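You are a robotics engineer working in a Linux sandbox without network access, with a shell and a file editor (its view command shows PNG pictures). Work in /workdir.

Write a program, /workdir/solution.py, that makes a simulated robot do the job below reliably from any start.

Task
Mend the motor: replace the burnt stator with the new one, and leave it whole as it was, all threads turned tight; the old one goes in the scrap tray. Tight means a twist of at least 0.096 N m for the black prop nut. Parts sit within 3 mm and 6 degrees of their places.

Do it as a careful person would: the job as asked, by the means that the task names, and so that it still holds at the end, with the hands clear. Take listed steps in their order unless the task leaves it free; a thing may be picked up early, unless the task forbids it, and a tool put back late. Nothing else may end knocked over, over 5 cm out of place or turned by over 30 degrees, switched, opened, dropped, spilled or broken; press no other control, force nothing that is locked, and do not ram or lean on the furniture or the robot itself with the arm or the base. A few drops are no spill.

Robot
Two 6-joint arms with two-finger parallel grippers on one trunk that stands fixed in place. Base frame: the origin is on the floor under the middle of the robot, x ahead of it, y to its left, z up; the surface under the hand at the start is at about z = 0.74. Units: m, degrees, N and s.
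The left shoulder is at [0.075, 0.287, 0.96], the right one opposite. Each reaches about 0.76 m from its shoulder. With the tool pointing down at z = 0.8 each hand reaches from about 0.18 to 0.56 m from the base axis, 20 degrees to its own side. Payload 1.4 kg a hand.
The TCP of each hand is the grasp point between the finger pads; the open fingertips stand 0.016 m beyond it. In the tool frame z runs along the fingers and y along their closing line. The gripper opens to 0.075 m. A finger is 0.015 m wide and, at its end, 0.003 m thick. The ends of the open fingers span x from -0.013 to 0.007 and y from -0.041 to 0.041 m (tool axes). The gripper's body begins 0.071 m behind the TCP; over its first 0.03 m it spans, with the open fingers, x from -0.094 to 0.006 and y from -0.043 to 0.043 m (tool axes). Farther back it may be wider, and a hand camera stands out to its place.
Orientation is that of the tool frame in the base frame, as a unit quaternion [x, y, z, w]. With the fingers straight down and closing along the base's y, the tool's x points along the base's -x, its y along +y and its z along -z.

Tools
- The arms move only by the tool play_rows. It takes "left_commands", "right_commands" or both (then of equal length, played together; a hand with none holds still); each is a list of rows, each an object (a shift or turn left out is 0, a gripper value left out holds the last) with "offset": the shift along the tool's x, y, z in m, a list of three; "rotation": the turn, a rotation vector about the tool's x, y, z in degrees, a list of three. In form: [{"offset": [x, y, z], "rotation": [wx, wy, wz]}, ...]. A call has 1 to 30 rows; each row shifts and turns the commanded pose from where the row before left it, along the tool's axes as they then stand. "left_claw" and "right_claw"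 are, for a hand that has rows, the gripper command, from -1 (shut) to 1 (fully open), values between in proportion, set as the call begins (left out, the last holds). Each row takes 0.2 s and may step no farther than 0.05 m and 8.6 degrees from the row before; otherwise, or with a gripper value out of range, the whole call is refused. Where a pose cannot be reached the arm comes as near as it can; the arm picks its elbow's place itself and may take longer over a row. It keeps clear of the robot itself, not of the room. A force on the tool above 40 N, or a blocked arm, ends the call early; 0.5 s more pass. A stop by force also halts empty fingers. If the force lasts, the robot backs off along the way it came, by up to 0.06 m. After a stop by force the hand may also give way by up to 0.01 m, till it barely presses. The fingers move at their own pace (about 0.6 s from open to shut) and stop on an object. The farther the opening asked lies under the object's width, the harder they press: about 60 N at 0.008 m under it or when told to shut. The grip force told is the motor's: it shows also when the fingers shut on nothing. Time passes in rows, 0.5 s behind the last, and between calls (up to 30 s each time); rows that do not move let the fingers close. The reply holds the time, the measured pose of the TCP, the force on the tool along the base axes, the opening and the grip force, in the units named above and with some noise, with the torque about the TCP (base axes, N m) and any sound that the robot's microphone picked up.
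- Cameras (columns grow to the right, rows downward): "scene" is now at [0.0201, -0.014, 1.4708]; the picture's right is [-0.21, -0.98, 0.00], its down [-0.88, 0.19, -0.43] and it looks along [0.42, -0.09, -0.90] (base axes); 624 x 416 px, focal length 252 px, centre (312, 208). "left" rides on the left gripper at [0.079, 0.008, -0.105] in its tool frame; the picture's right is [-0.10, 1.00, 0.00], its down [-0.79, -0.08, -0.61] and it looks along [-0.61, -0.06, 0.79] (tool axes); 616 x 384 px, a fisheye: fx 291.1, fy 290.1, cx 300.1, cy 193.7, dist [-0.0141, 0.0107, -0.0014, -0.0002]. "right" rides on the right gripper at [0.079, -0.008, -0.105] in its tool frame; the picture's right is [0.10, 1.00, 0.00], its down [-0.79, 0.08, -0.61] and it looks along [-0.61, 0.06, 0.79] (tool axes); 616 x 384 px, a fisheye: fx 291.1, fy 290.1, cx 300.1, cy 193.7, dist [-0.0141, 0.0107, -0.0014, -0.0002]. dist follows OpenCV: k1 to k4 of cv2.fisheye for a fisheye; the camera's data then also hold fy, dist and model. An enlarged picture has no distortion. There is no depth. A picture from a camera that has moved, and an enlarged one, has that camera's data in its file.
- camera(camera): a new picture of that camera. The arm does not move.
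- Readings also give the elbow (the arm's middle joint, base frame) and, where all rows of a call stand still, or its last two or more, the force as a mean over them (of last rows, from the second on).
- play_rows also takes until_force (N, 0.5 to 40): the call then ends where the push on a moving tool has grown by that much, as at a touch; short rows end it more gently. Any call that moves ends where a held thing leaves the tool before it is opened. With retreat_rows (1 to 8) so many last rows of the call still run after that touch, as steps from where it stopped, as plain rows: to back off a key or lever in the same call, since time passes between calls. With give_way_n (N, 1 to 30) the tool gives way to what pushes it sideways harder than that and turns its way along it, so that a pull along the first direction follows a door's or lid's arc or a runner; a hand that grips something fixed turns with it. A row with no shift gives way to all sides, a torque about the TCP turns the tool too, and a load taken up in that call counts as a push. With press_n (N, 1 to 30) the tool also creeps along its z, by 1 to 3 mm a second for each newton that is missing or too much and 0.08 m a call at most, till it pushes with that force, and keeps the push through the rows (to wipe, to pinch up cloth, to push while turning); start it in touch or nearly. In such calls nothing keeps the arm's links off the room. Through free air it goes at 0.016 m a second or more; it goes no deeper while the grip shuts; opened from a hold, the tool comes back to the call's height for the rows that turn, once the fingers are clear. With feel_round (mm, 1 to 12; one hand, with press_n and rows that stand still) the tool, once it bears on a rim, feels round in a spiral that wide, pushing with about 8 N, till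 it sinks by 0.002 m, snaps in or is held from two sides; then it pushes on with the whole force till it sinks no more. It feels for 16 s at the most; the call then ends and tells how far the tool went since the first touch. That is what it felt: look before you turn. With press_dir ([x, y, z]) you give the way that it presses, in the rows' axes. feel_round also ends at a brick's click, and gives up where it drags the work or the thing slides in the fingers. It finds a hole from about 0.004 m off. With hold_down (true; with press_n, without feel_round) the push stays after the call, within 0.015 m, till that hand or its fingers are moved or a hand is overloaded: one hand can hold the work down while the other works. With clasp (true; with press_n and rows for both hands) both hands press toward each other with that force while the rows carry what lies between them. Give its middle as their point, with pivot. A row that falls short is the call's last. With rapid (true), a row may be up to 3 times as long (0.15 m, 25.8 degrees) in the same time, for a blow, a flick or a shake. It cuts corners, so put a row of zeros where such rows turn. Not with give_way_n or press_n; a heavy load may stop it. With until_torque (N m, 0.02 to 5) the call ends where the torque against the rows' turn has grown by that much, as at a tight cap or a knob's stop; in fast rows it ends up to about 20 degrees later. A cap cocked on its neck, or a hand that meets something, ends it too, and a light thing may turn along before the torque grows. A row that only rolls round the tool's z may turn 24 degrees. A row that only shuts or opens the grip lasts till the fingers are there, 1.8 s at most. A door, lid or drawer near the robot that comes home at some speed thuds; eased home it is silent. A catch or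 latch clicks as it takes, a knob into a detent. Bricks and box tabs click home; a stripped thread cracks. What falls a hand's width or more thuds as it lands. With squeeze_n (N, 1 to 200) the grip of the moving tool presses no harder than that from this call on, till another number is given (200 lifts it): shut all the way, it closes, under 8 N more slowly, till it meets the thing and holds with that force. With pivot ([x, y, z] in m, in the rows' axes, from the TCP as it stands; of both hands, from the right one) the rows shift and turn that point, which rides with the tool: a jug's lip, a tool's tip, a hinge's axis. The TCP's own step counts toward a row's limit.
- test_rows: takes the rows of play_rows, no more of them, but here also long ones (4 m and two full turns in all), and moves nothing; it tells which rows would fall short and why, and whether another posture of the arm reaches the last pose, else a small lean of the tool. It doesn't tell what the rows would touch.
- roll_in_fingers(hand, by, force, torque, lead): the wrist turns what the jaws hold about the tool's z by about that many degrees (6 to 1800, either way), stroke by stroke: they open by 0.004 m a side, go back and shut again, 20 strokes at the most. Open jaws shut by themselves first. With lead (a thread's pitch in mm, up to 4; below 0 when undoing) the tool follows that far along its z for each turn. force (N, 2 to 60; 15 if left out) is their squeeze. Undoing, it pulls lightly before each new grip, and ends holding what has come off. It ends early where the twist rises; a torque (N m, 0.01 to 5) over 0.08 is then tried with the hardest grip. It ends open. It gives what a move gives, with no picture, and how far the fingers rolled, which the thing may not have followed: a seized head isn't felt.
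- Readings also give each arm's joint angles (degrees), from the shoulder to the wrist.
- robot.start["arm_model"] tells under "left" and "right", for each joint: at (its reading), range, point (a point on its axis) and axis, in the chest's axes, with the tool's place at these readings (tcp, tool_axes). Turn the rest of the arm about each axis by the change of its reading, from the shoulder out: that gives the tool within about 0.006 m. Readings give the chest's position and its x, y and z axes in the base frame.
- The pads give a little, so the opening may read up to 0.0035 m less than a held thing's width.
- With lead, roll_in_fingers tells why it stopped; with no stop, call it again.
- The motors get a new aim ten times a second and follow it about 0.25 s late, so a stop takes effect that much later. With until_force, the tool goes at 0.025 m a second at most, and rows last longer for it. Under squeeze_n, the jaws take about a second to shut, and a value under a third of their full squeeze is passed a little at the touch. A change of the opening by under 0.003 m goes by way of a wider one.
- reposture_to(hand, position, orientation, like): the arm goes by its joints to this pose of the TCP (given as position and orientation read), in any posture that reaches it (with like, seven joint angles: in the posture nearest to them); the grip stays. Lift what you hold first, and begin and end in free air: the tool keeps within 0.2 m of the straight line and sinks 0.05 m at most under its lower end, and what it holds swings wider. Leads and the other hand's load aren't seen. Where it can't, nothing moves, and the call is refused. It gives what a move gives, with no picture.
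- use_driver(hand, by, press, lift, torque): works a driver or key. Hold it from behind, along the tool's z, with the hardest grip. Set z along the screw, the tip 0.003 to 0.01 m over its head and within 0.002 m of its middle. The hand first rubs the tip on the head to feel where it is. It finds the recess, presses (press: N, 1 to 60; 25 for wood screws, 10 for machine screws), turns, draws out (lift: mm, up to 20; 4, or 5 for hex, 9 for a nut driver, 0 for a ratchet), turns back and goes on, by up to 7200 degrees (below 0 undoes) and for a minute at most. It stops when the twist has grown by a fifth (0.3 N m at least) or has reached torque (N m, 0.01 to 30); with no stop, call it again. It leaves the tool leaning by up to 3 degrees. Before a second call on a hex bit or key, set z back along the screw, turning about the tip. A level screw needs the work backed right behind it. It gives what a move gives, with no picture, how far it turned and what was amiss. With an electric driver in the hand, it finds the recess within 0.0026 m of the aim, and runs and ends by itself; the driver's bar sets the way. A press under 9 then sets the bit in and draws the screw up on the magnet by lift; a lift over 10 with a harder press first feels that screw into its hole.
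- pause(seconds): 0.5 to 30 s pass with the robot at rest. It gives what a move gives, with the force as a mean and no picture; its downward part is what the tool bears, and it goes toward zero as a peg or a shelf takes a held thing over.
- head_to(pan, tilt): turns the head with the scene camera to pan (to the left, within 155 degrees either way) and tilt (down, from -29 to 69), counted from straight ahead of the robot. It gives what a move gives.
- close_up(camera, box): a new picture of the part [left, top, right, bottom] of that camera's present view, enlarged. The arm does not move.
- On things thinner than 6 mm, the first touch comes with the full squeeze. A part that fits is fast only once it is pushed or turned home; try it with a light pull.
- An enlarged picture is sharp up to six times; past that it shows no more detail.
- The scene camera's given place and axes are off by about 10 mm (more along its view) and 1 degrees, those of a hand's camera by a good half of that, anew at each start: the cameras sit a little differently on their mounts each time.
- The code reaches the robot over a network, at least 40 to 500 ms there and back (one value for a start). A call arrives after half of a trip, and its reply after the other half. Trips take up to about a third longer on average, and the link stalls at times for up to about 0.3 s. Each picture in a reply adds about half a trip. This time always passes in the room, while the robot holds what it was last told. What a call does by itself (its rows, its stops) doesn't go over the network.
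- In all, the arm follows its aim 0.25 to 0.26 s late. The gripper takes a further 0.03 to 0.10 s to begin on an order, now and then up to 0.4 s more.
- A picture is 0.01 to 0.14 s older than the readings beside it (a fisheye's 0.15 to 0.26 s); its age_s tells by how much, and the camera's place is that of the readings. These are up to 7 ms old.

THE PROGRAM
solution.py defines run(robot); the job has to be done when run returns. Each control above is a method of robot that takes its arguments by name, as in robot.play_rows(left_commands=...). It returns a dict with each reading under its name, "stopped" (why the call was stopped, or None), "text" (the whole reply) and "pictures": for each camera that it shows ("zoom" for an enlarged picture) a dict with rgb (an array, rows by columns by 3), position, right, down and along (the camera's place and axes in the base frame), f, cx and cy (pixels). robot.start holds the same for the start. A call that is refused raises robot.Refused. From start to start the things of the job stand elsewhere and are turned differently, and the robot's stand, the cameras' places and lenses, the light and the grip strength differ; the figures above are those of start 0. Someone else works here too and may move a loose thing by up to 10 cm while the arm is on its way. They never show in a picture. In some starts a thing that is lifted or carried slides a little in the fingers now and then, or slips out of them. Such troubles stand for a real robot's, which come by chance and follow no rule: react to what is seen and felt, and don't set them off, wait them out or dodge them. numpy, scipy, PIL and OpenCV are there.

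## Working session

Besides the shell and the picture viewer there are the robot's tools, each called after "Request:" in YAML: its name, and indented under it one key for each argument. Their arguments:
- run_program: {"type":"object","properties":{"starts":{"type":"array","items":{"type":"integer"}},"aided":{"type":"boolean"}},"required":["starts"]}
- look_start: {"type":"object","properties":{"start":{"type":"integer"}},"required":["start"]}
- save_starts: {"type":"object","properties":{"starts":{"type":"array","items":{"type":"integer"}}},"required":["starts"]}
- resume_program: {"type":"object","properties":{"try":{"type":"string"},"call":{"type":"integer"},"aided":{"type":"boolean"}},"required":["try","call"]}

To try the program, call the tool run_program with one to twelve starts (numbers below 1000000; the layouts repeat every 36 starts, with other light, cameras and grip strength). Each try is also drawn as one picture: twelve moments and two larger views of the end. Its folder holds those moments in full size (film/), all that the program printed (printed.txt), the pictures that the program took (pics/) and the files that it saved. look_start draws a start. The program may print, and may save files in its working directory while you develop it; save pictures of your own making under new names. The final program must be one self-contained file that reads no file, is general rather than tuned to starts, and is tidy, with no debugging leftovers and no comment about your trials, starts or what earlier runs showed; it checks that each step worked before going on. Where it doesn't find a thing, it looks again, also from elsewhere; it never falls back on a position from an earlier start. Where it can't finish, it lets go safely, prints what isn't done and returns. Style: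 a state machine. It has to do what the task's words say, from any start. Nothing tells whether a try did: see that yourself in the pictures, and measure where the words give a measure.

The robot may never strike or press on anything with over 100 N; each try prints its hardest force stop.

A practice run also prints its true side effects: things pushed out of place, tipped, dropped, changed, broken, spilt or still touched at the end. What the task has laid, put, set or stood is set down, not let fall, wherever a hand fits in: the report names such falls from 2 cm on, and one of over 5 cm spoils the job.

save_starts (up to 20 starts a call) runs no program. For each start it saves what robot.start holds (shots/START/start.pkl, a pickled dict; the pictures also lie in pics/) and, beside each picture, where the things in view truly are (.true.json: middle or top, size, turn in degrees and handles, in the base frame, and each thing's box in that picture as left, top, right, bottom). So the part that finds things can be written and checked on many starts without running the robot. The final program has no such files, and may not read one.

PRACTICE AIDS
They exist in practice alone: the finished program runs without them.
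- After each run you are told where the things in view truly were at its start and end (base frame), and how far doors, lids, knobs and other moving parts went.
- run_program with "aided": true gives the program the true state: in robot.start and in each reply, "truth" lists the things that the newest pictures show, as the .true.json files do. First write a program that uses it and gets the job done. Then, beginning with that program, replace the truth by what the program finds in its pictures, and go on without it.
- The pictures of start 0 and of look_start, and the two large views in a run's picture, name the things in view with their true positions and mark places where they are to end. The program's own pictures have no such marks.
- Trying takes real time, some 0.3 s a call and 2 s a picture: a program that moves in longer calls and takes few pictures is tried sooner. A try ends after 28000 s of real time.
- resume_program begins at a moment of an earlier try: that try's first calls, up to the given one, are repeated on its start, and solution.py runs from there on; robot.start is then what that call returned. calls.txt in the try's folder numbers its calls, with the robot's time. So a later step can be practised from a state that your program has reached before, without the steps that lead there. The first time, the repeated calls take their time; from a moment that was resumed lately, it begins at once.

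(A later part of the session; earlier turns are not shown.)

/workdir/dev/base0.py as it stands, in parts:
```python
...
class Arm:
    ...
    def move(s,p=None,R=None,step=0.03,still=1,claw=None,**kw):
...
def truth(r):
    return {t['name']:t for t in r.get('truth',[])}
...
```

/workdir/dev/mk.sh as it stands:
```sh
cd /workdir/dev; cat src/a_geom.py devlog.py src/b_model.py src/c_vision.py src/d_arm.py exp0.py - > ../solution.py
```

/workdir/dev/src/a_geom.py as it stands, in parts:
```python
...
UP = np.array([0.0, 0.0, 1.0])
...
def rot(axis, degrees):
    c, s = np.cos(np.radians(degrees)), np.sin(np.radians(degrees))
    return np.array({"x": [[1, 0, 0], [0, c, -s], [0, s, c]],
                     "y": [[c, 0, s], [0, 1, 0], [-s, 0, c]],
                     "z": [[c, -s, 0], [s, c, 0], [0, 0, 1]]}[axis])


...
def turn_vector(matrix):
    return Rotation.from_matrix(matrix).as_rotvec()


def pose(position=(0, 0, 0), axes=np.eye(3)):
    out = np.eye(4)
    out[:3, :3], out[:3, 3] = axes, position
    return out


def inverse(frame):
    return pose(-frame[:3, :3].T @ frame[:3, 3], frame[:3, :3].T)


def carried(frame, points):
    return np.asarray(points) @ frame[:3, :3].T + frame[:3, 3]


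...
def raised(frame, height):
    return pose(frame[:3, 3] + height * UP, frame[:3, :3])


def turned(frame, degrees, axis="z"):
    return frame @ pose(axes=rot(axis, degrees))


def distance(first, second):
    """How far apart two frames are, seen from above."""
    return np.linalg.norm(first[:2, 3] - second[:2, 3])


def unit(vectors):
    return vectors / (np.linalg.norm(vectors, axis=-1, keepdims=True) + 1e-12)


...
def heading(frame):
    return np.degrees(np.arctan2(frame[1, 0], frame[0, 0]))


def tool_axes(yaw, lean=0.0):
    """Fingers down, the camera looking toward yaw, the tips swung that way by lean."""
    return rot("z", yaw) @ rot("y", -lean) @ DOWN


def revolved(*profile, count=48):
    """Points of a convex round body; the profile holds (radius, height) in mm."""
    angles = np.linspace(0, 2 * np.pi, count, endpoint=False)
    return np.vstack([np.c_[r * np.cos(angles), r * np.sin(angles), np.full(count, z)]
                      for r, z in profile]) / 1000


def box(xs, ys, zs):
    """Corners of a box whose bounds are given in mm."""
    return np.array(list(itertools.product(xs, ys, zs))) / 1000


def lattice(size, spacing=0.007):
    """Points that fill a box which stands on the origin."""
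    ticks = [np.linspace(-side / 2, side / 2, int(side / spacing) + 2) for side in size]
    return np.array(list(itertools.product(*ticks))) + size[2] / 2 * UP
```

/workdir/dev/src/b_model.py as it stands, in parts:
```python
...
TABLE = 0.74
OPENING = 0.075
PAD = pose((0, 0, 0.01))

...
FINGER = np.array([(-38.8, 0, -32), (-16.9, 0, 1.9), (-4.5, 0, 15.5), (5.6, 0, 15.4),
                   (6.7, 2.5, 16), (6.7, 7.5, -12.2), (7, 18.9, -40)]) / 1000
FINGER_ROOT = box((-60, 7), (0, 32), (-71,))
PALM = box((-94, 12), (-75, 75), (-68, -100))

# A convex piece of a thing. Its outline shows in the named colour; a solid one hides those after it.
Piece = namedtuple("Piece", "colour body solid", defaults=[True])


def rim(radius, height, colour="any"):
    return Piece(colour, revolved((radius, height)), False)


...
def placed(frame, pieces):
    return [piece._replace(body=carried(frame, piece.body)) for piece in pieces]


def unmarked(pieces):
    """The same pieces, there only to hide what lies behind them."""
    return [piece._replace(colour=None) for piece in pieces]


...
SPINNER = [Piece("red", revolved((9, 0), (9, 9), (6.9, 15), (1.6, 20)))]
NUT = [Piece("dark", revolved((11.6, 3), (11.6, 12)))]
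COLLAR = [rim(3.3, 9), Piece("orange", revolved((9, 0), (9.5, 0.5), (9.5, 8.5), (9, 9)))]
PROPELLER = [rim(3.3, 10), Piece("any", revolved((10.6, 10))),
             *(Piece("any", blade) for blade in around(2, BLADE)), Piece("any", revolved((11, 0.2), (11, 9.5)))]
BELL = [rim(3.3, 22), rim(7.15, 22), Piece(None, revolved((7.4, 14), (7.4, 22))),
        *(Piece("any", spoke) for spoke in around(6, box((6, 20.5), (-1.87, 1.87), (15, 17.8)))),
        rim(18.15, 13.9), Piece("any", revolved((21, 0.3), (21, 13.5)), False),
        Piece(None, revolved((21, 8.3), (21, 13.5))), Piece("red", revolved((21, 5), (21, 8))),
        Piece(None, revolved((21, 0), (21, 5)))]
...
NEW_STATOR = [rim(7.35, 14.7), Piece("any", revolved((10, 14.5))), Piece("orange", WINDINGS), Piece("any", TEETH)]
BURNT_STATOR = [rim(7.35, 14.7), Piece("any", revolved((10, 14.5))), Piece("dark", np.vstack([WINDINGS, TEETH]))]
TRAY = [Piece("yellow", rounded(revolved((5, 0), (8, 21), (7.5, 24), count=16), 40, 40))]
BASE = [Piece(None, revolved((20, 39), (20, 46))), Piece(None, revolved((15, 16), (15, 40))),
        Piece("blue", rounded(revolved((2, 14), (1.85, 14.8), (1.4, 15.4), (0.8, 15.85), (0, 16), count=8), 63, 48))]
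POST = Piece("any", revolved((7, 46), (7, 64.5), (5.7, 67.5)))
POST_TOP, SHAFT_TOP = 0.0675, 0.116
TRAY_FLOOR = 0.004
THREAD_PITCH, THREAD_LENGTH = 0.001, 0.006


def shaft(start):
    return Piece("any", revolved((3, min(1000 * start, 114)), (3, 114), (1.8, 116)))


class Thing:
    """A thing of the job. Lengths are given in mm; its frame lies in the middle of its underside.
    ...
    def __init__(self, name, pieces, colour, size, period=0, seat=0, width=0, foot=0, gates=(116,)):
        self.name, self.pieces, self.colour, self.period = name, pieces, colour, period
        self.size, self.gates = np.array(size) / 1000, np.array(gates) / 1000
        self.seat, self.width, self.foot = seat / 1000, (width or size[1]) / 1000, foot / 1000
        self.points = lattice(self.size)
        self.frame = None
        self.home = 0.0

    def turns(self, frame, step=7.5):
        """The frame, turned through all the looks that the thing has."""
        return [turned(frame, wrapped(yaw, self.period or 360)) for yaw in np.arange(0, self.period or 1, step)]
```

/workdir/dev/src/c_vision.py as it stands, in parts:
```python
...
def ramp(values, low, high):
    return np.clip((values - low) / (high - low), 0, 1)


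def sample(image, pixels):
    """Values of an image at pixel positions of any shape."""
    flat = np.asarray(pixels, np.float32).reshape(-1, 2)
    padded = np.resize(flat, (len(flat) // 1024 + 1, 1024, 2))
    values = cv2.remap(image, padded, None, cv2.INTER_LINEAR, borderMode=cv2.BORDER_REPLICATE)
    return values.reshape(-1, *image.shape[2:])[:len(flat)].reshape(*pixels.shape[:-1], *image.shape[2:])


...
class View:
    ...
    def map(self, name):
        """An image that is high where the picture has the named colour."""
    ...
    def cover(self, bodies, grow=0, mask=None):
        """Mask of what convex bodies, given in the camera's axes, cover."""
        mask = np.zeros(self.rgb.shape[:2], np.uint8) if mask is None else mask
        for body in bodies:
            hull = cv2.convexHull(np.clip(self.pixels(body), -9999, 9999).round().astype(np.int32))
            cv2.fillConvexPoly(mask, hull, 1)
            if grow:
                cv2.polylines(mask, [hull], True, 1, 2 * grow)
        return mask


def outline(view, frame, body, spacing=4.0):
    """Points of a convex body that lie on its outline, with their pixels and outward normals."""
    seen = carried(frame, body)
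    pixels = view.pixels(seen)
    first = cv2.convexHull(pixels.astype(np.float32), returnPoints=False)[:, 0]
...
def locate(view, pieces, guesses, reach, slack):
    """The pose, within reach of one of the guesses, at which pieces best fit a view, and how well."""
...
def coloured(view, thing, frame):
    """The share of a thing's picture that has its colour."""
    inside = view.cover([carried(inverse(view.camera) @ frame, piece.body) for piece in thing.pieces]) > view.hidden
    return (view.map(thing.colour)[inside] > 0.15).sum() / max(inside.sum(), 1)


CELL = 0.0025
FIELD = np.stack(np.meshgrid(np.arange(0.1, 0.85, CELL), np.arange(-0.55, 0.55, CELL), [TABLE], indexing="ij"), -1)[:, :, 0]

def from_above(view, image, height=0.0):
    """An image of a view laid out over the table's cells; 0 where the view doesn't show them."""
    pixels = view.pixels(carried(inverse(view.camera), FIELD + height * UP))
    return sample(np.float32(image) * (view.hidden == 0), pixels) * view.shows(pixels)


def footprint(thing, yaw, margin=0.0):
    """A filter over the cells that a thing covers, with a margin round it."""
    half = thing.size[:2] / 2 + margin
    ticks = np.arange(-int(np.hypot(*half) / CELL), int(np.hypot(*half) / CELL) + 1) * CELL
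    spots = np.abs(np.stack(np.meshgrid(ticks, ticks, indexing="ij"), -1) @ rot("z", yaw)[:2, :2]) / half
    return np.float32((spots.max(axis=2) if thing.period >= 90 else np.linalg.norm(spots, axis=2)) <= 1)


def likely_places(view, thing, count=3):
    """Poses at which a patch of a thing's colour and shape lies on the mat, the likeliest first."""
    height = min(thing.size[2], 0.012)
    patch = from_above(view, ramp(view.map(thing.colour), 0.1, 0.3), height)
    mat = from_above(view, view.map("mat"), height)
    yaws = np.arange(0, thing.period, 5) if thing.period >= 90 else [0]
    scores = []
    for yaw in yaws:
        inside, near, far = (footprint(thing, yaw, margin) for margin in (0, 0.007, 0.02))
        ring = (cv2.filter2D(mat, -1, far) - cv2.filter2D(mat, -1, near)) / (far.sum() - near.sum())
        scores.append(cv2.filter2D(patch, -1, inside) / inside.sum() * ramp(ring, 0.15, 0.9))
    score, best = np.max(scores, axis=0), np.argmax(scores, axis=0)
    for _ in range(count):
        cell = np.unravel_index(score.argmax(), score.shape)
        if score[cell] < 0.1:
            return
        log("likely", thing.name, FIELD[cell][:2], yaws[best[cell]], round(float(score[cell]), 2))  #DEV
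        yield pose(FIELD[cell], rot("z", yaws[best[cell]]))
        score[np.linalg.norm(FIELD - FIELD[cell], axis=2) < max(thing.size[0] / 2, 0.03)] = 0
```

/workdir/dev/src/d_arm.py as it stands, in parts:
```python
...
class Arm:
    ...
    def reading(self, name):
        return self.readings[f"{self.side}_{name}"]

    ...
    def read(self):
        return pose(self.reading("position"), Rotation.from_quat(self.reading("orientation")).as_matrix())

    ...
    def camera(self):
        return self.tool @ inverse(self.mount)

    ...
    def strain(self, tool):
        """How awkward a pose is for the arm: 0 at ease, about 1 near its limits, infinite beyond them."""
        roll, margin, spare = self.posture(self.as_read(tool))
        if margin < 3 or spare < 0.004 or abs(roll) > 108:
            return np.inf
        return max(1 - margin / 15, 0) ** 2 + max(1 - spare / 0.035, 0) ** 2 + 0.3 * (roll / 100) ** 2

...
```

```bash
cd /workdir/dev; python3 - <<'EOF'
import re
def sub(f,a,b):
    s=open(f).read(); assert s.count(a)==1,(f,a,s.count(a)); open(f,'w').write(s.replace(a,b))
sub('src/a_geom.py','''def unit(vectors):''','''def angle(first, second):
    return np.degrees(np.linalg.norm(turn_vector(first[:3, :3].T @ second[:3, :3])))


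def tilt(frame):
    return np.degrees(np.arccos(np.clip(frame[2, 2], -1, 1)))


def unit(vectors):''')
sub('src/a_geom.py','''def tool_axes(''','''def levelled(frame):
    return pose(frame[:3, 3], rot("z", heading(frame)))


def tool_axes(''')
sub('src/a_geom.py','''def lattice(size, spacing=0.007):
    """Points that fill a box which stands on the origin."""
    ticks = [np.linspace(-side / 2, side / 2, int(side / spacing) + 2) for side in size]
    return np.array(list(itertools.product(*ticks))) + size[2] / 2 * UP
''','''def lattice(size, is_round, spacing=0.008):
    """Points that fill a box or a cylinder which stands on the origin."""
    ticks = [np.linspace(-side / 2, side / 2, int(side / spacing) + 2) for side in size]
    points = np.array(list(itertools.product(*ticks))) + size[2] / 2 * UP
    if is_round:
        points[:, :2] /= np.maximum(np.linalg.norm(points[:, :2], axis=1, keepdims=True) / (size[0] / 2), 1)
    return points
''')
sub('src/b_model.py','''OPENING = 0.075
''','''TRUNK_FRONT = 0.145
OPENING, PLAY = 0.075, 0.016
''')
sub('src/b_model.py','''def rim(radius''','''def both_fingers(points, opening):
    return [(points + (0, opening / 2, 0)) * (1, sign, 1) for sign in (1, -1)]


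def rim(radius''')
sub('src/b_model.py','''PALM = box((-94, 12), (-75, 75), (-68, -100))
''','''PALM = box((-94, 12), (-75, 75), (-68, -100))

# The room that the hand takes up: each finger from its tip to its root, the gripper's body, the camera.
FINGER_ROOM = [box((-17, 7), (0, 6), (2, 16)), box((-39, 7), (0, 16), (-32, 2)), box((-60, 7), (0, 32), (-71, -32))]
BODY_ROOM = [box((-94, 8), (-45, 45), (-71, -200)), box((0, 94), (-24, 24), (-92, -125))]
''')
sub('src/b_model.py','''POST = Piece("any", revolved((7, 46), (7, 64.5), (5.7, 67.5)))
''','')
sub('src/b_model.py','''def shaft(start):
    return Piece("any", revolved((3, min(1000 * start, 114)), (3, 114), (1.8, 116)))
''','''def bare_shaft(start):
    """What stands of the shaft and of the stator's post above a height."""
    shaft = Piece("any", revolved((3, np.clip(1000 * start, 67.5, 114)), (3, 114), (1.8, 116)))
    post = Piece("any", revolved((7, min(1000 * start, 64.5)), (7, 64.5), (5.7, 67.5)))
    return [piece for piece, top in ((shaft, SHAFT_TOP), (post, POST_TOP)) if start < top]
''')
sub('src/b_model.py','''        self.points = lattice(self.size)
''','''        self.is_round = period < 90
        self.points = lattice(self.size, self.is_round)
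''')
sub('src/b_model.py','''    def turns(self, frame, step=7.5):''','''    def middle(self, frame):
        return carried(frame, self.size[2] / 2 * UP)

    def turns(self, frame, step=7.5):''')
sub('src/c_vision.py','''        return mask

''','''        return mask

    def hide(self, frame, bodies, grow=4):
        """Leave out of account what lies behind bodies given in a frame."""
        self.cover([carried(inverse(self.camera) @ frame, body) for body in bodies], grow, self.hidden)

''')
sub('src/c_vision.py','spots.max(axis=2) if thing.period >= 90 else np.linalg.norm(spots, axis=2)','np.linalg.norm(spots, axis=2) if thing.is_round else spots.max(axis=2)')
s=open('src/c_vision.py').read()
s=s[:s.index('def likely_places')]+'''def disc(radius):
    return cv2.getStructuringElement(cv2.MORPH_ELLIPSE, (2 * round(radius / CELL) + 1,) * 2)


def likely_places(view, thing, count=3):
    """Poses at which a patch of a thing's colour and shape lies on the mat, the likeliest first."""
    height = min(thing.size[2], 0.012)
    patch = from_above(view, ramp(view.map(thing.colour), 0.05, 0.25), height)
    other = from_above(view, 1 - view.map("mat"), height)
    mat = 0.5 + from_above(view, view.map("mat") - 0.5, height)
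    yaws = [0] if thing.is_round else np.arange(0, thing.period, 5)
    scores = []
    for yaw in yaws:
        inside, near, far = (footprint(thing, yaw, margin) for margin in (0, 0.007, 0.02))
        ring = (cv2.filter2D(mat, -1, far) - cv2.filter2D(mat, -1, near)) / (far.sum() - near.sum())
        tinted, filled = (np.abs(cv2.filter2D(image, -1, inside)) / inside.sum() for image in (patch, other))
        scores.append(np.sqrt(tinted * filled) * ramp(ring, 0.15, 0.9))
    score, best = np.max(scores, axis=0), np.argmax(scores, axis=0)
    for _ in range(count):
        cell = np.unravel_index(score.argmax(), score.shape)
        if score[cell] < 0.2:
            return
        log("likely", thing.name, FIELD[cell][:2], yaws[best[cell]], round(float(score[cell]), 2))  #DEV
        yield pose(FIELD[cell], rot("z", yaws[best[cell]]))
        score[np.linalg.norm(FIELD - FIELD[cell], axis=2) < max(thing.size[0] / 2, 0.03)] = 0


def recognise(view, thing, guesses, reach, slack):
    """The pose of a thing near one of the guesses, or None if its shape or its colour isn't there."""
    frame, share = locate(view, thing.pieces, guesses, reach, slack)
    log("recognise", thing.name, "q%.2f c%.2f" % (share, coloured(view, thing, frame)), (frame[:3, 3] * 1000).round(1), "d", ((frame - guesses[0])[:3, 3] * 1000).round(1), "yaw %.1f tilt %.1f" % (heading(frame), tilt(frame))); show(view, thing.name)  #DEV
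    return frame if share > 0.55 and coloured(view, thing, frame) > 0.08 else None
'''
open('src/c_vision.py','w').write(s)
EOF
cat > src/e_bench.py <<'EOF'


# ---------------------------------------------------------------- the bench, and plans for moving things on it

# To move a thing: the arm takes it with the tool at hold in the thing's frame, and brings it to goal.
Move = namedtuple("Move", "cost arm thing hold goal")
NO_MOVE = Move(np.inf, None, None, None, None)
LEANS = (-40, -30, -20, -10, 0, 5, 10, 15, 20, 25, 30, 35, 40, 43, 46, 49)
REGRIP_COST = 1.5


def nearness(gaps, least, ample):
    """The cost of gaps: none where they are ample, 1 where they are least, and rising steeply under that."""
    return np.sum(np.maximum((ample - gaps) / (ample - least), 0) ** 2 + 10 * np.maximum(1 - gaps / least, 0) ** 2)


def gaps_to(boxes, points):
    """How far each box, whose sides lie along the axes, is from the nearest of some points."""
    low, high = np.min(boxes, axis=1, keepdims=True), np.max(boxes, axis=1, keepdims=True)
    return np.linalg.norm(np.clip(points, low, high) - points, axis=2).min(axis=1, initial=1.0)


class Bench:
    """What is known of the table and the things on it. A thing that is held or lost has no frame."""

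    def __init__(self):
        self.stand = Thing("motor stand", BASE, "blue", (130, 100, 16), period=180)
        self.tray = Thing("scrap tray", TRAY, "yellow", (96, 96, 24), period=90)
        stator = dict(size=(35, 35, 15), period=30, seat=46, width=33.8, foot=0.5, gates=(116, 67.5))
        self.burnt = Thing("burnt stator", BURNT_STATOR, "black", **stator)
        self.new = Thing("new stator", NEW_STATOR, "orange", **stator)
        self.bell = Thing("bell", BELL, "grey", (42, 42, 22), period=60, seat=54, width=40.7, foot=1.5, gates=(102,))
        self.propeller = Thing("propeller", PROPELLER, "grey", (230, 25, 10), period=180, seat=76, width=20.7)
        self.collar = Thing("collar", COLLAR, "orange", (19, 19, 9), seat=86, width=17.5)
        self.nut = Thing("prop nut", NUT, "black", (24, 24, 12), seat=95, width=22.7, foot=1)
        self.spinner = Thing("spinner", SPINNER, "red", (18, 18, 20), seat=108, width=16.8)
        outer = [self.bell, self.propeller, self.collar, self.nut, self.spinner]
        self.stack, self.mended = [self.burnt, *outer], [self.new, *outer]
        self.things = [self.stand, self.tray, self.burnt, *self.mended]
        self.mat = np.zeros(FIELD.shape[:2], np.uint8)
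        self.walls = np.zeros((0, 3))

    @property
    def loose(self):
        return [thing for thing in self.things[1:] if thing not in self.stack]

    def seat(self, thing):
        return raised(turned(self.stand.frame, thing.home), thing.seat)

    def on_shaft(self, frame):
        return distance(frame, self.stand.frame) < 0.01

    def in_tray(self, frame):
        return np.abs((inverse(self.tray.frame) @ frame)[:2, 3]).max() < 0.03

    def pieces_above(self, thing):
        """The pieces of the motor above one of its things, from the top down, in that thing's frame."""
        start = self.stack[-1].frame[2, 3] + self.stack[-1].size[2] - TABLE if self.stack else self.burnt.seat
        pieces = placed(self.stand.frame, bare_shaft(start))
        for part in itertools.takewhile(lambda part: part is not thing, reversed(self.stack)):
            pieces += placed(part.frame, unmarked(part.pieces) if part is self.propeller else part.pieces)
        return placed(inverse(thing.frame), pieces)

    # ---- the table

    def chart(self, view):
        """Note where a view from the head shows the mat, and what stands up behind it."""
        for thing in self.things:
            if thing.frame is not None:
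                view.hide(thing.frame, [thing.points])
        green = np.uint8(from_above(view, view.map("mat")) > 0.9)
        _, labels, sizes, _ = cv2.connectedComponentsWithStats(cv2.morphologyEx(green, cv2.MORPH_OPEN, disc(0.008)))
        green = np.uint8(labels == 1 + sizes[1:, cv2.CC_STAT_AREA].argmax())
        self.mat = green
        pale = np.uint8(from_above(view, view.map("blue") < 0.12) > 0.5) & (1 - green)
        pale = cv2.morphologyEx(pale, cv2.MORPH_OPEN, disc(0.02))
        nearer = FIELD[..., :2] - 0.012 * unit(FIELD[..., :2] - view.camera[:2, 3])
        foot = FIELD[::3, ::3][(pale & sample(green, cell_of(nearer)))[::3, ::3] > 0]
        self.walls = np.vstack([foot + height * UP for height in np.arange(0.01, 0.3, 0.04)])
        dump("chart", (view.picture, self.mat, foot))  #DEV

    def places(self, thing, arms, taken=()):
        """Frames on the bare mat at which to lay a thing within the arms' reach, each with a cost."""
        free = self.mat.copy()
        for other, frame in [(other, other.frame) for other in self.things if other is not thing] + list(taken):
            if frame is not None:
                cv2.fillConvexPoly(free, cv2.convexHull(np.int32(cell_of(carried(frame, other.points)).round())), 0)
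        room = cv2.distanceTransform(free, cv2.DIST_L2, 5) * CELL
        cost = 2 * np.linalg.norm(FIELD - self.stand.frame[:3, 3], axis=2) + ramp(FIELD[..., 0], 0.29, 0.2)
        for arm in arms:
            cost += (np.maximum(np.linalg.norm((FIELD - arm.shoulder[:3, 3])[..., :2], axis=2) - 0.42, 0) / 0.12) ** 2
        found = []
        for yaw in [0] if thing.is_round else range(0, 180, 10):
            margin = cv2.erode(room, np.uint8(footprint(thing, yaw)))
            ample = 0.035 if thing.is_round else 0.02
            costs = np.where(margin > 0.006, cost + 2 * ramp(margin, ample, 0) ** 2, np.inf)
            for _ in range(8 if thing.is_round else 2):
                cell = np.unravel_index(costs.argmin(), costs.shape)
                found += [(costs[cell], pose(FIELD[cell], rot("z", yaw + spin)))
                          for spin in range(0, 360, 15 if thing.is_round else 180)]
                costs[np.linalg.norm(FIELD - FIELD[cell], axis=2) < 0.03] = np.inf
        return found

    # ---- plans

    def obstacles(self, thing, frame):
        """Points of what the hand must keep clear of while it has a thing at a frame."""
        points = np.vstack([self.walls] + [carried(other.frame, other.points) for other in self.things
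                                           if other is not thing and other.frame is not None])
        away = np.linalg.norm(points[:, :2] - frame[:2, 3], axis=1)
        in_tray = self.tray.frame is not None and self.in_tray(frame)
        return points[(away < 0.22) & (away >= (0.025 if self.on_shaft(frame) else 0.04 if in_tray else 0))]

    def effort(self, arm, thing, frame, hold, obstacles):
        """How hard it is for an arm to come down on a thing at a frame, or to leave it there."""
        tool = frame @ hold
        lift = TABLE + SHAFT_TOP + 0.012 - frame[2, 3] if self.on_shaft(frame) else 0.025
        cost = max(arm.strain(tool), arm.strain(raised(tool, lift)))
        if cost == np.inf:
            return cost
        points = carried(inverse(tool), obstacles)
        fingers = [room for one in FINGER_ROOM for room in both_fingers(one, thing.width + PLAY)]
        corners = carried(tool, np.vstack(BODY_ROOM))
        sight_line = np.linspace((tool @ inverse(arm.mount))[:3, 3], frame[:3, 3], 12)[:-2, None]
        return (cost + nearness(gaps_to(fingers, points), 0.003, 0.012) / 2
                + nearness(gaps_to(BODY_ROOM, points), 0.012, 0.03)
                + nearness(corners[:, 2].min() - TABLE, 0.006, 0.02)
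                + nearness(corners[:, 0].min() - arm.shift[0] - TRUNK_FRONT, 0.012, 0.03)
                + 0.5 * (gaps_to(sight_line, obstacles).min() < 0.012))

    def easiest(self, arm, thing, frame, goals):
        """The easiest move by which an arm brings a thing from a frame to one of the goals (cost, frame)."""
        around_start = self.obstacles(thing, frame)
        goals = sorted(((cost, goal, self.obstacles(thing, goal)) for cost, goal in goals if cost < np.inf),
                       key=lambda entry: entry[0])
        steepest = 25 if goals and self.on_shaft(goals[0][1]) else 90
        holds = [((lean / 30) ** 2 + self.effort(arm, thing, frame, hold, around_start), hold)
                 for lean in LEANS if abs(lean) <= steepest for hold in thing.holds(lean)]
        best = NO_MOVE
        for start_cost, hold in sorted(holds, key=lambda entry: entry[0]):
            for goal_cost, goal, around_goal in goals:
                if start_cost + goal_cost + 0.1 >= best.cost:
                    break
                cost = start_cost + goal_cost + self.effort(arm, thing, goal, hold, around_goal)
                if cost < best.cost:
                    best = Move(cost, arm, thing, hold, goal)
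        return best

    def plan_aside(self, arm, thing):
        """How to lay a part of the motor aside, leaving room for the propeller if that is still to come."""
        taken = []
        if self.propeller in self.stack and thing is not self.propeller:
            taken = [(self.propeller, self.plan_aside(arm, self.propeller).goal)]
        return self.easiest(arm, thing, thing.frame, self.places(thing, [arm], taken))

    def plan(self, thing, goals, takers, givers):
        """The first move that gets a thing to one of the goals, at once or by way of a place on the mat."""
        moves = [self.easiest(arm, thing, thing.frame, goals) for arm in takers if arm in givers]
        for taker, giver in itertools.product(takers, givers):
            if min(move.cost for move in moves) > REGRIP_COST + 0.5:
                first = self.easiest(taker, thing, thing.frame, self.places(thing, {taker, giver}))
                if first.arm:
                    second = self.easiest(giver, thing, first.goal, goals)
                    moves.append(first._replace(cost=first.cost + REGRIP_COST + second.cost))
        return min(moves, key=lambda move: move.cost)

    def plan_strokes(self, arm):
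        """The tool's pose on the nut in the middle of a stroke of the wrist."""
        nut = self.nut
        obstacles = self.obstacles(nut, nut.frame)
        return min((Move((lean / 20) ** 2 + max(self.effort(arm, nut, turned(nut.frame, yaw), hold, obstacles)
                                                for yaw in (-STROKE / 2, 0, STROKE / 2)), arm, nut, hold, nut.frame)
                    for lean in range(-10, 30, 5) for hold in nut.holds(lean)), key=lambda move: move.cost)
EOF
python3 - <<'EOF'
def sub(f,a,b):
    s=open(f).read(); assert s.count(a)==1,(f,a,s.count(a)); open(f,'w').write(s.replace(a,b))
sub('/workdir/dev/src/b_model.py','''    def turns(self, frame, step=7.5):''','''    def holds(self, lean):
        """Poses in the thing's frame at which the tool, leaning so far, can grip it."""
        height = self.foot + 0.0015 - (carried(inverse(PAD), FINGER) @ tool_axes(0, lean)[2]).min()
        step = self.period if self.period in (30, 180) else 15
        return [pose(height * UP, tool_axes(yaw, lean)) @ inverse(PAD) for yaw in range(0, 360, step)]

    def turns(self, frame, step=7.5):''')
sub('/workdir/dev/src/b_model.py','THREAD_PITCH, THREAD_LENGTH = 0.001, 0.006\n','THREAD_PITCH, THREAD_LENGTH = 0.001, 0.006\nSTROKE = 90\n')
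sub('/workdir/dev/src/c_vision.py','''def from_above(''','''def cell_of(points):
    """The column and the row of the table's cell under each point."""
    return ((points[..., :2] - FIELD[0, 0, :2]) / CELL)[..., ::-1]


def from_above(''')
EOF
cat > devlog.py <<'EOF'

import pickle, os, time
np.set_printoptions(precision=4,suppress=True,linewidth=200)
_N=[0,0]
_LOG=open('log.txt','w',buffering=1)
def log(*a): print('[%d]'%_N[0],*a,file=_LOG)
_STD=('t:','left_','right_','chest','head pan',"right joints allow","left joints allow")
def log_call(arm,control,arguments,reply):
    extra=[l for l in reply['text'].split('\n') if not l.startswith(_STD)]
    a={k:(round(v,3) if isinstance(v,float) else v) for k,v in arguments.items() if 'commands' not in k and k!='hand'}
    n=len(arguments.get(arm.side+'_commands',[]))
    print(' .%d'%_N[0],arm.side[0],n,a or '','t',reply['t'],'p',((arm.tool@PAD)[:3,3]*1000).round(1),'lag',((arm.read-arm.aim)[:3,3]*1000).round(1),np.degrees(turn_vector(arm.read[:3,:3]@arm.aim[:3,:3].T)).round(1),'F',arm.reading('mean force'),'Tz',arm.reading('wrist_torque')[2],'w',round(arm.width*1000,1),arm.reading('gripper_force'),' | '.join(extra),file=_LOG)
_SPY=[]
class Spy:
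    def __init__(s,robot): s._r=robot; s.start=robot.start; s.Refused=robot.Refused; s.truth={}; _SPY.append(s); s.note(robot.start)
    def note(s,r):
        for t in r.get('truth') or []:
            if 'centre' in t and 'arm' not in t['name'] and t['centre'][1]>-.45:
                o=s.truth.get(t['name']); s.truth[t['name']]=t
                if o is None or any(o[k]!=t[k] for k in('centre','yaw','tilt')): log('      TRUTH',t['name'],t['centre'][:2],t['foot_top_z'],'yaw',t['yaw'],'tilt',t['tilt'])
    def __getattr__(s,n):
        def f(**k):
            r=getattr(s._r,n)(**k); _N[0]+=1; s.note(r)
            return r
        return f
def dump(tag,x):
    os.makedirs('dbg',exist_ok=True); pickle.dump(x,open('dbg/%03d_%s.pkl'%(_N[0],tag),'wb'))
def show(view,tag):
    im=view.rgb.astype('u1')
    if hasattr(view,'last'):
        uv,e,met=view.last[:3]
        for q,m in zip(uv,met): cv2.circle(im,tuple(np.round(np.clip(q,-999,1999)*16).astype(int)),12,(0,255,0) if m else (255,0,255),-1,cv2.LINE_AA,4)
    os.makedirs('dbg',exist_ok=True)
    cv2.imwrite('dbg/%03d_%s.jpg'%(_N[0],tag.replace(' ','_')),im[...,::-1])
EOF
```

```text
(no output)
```

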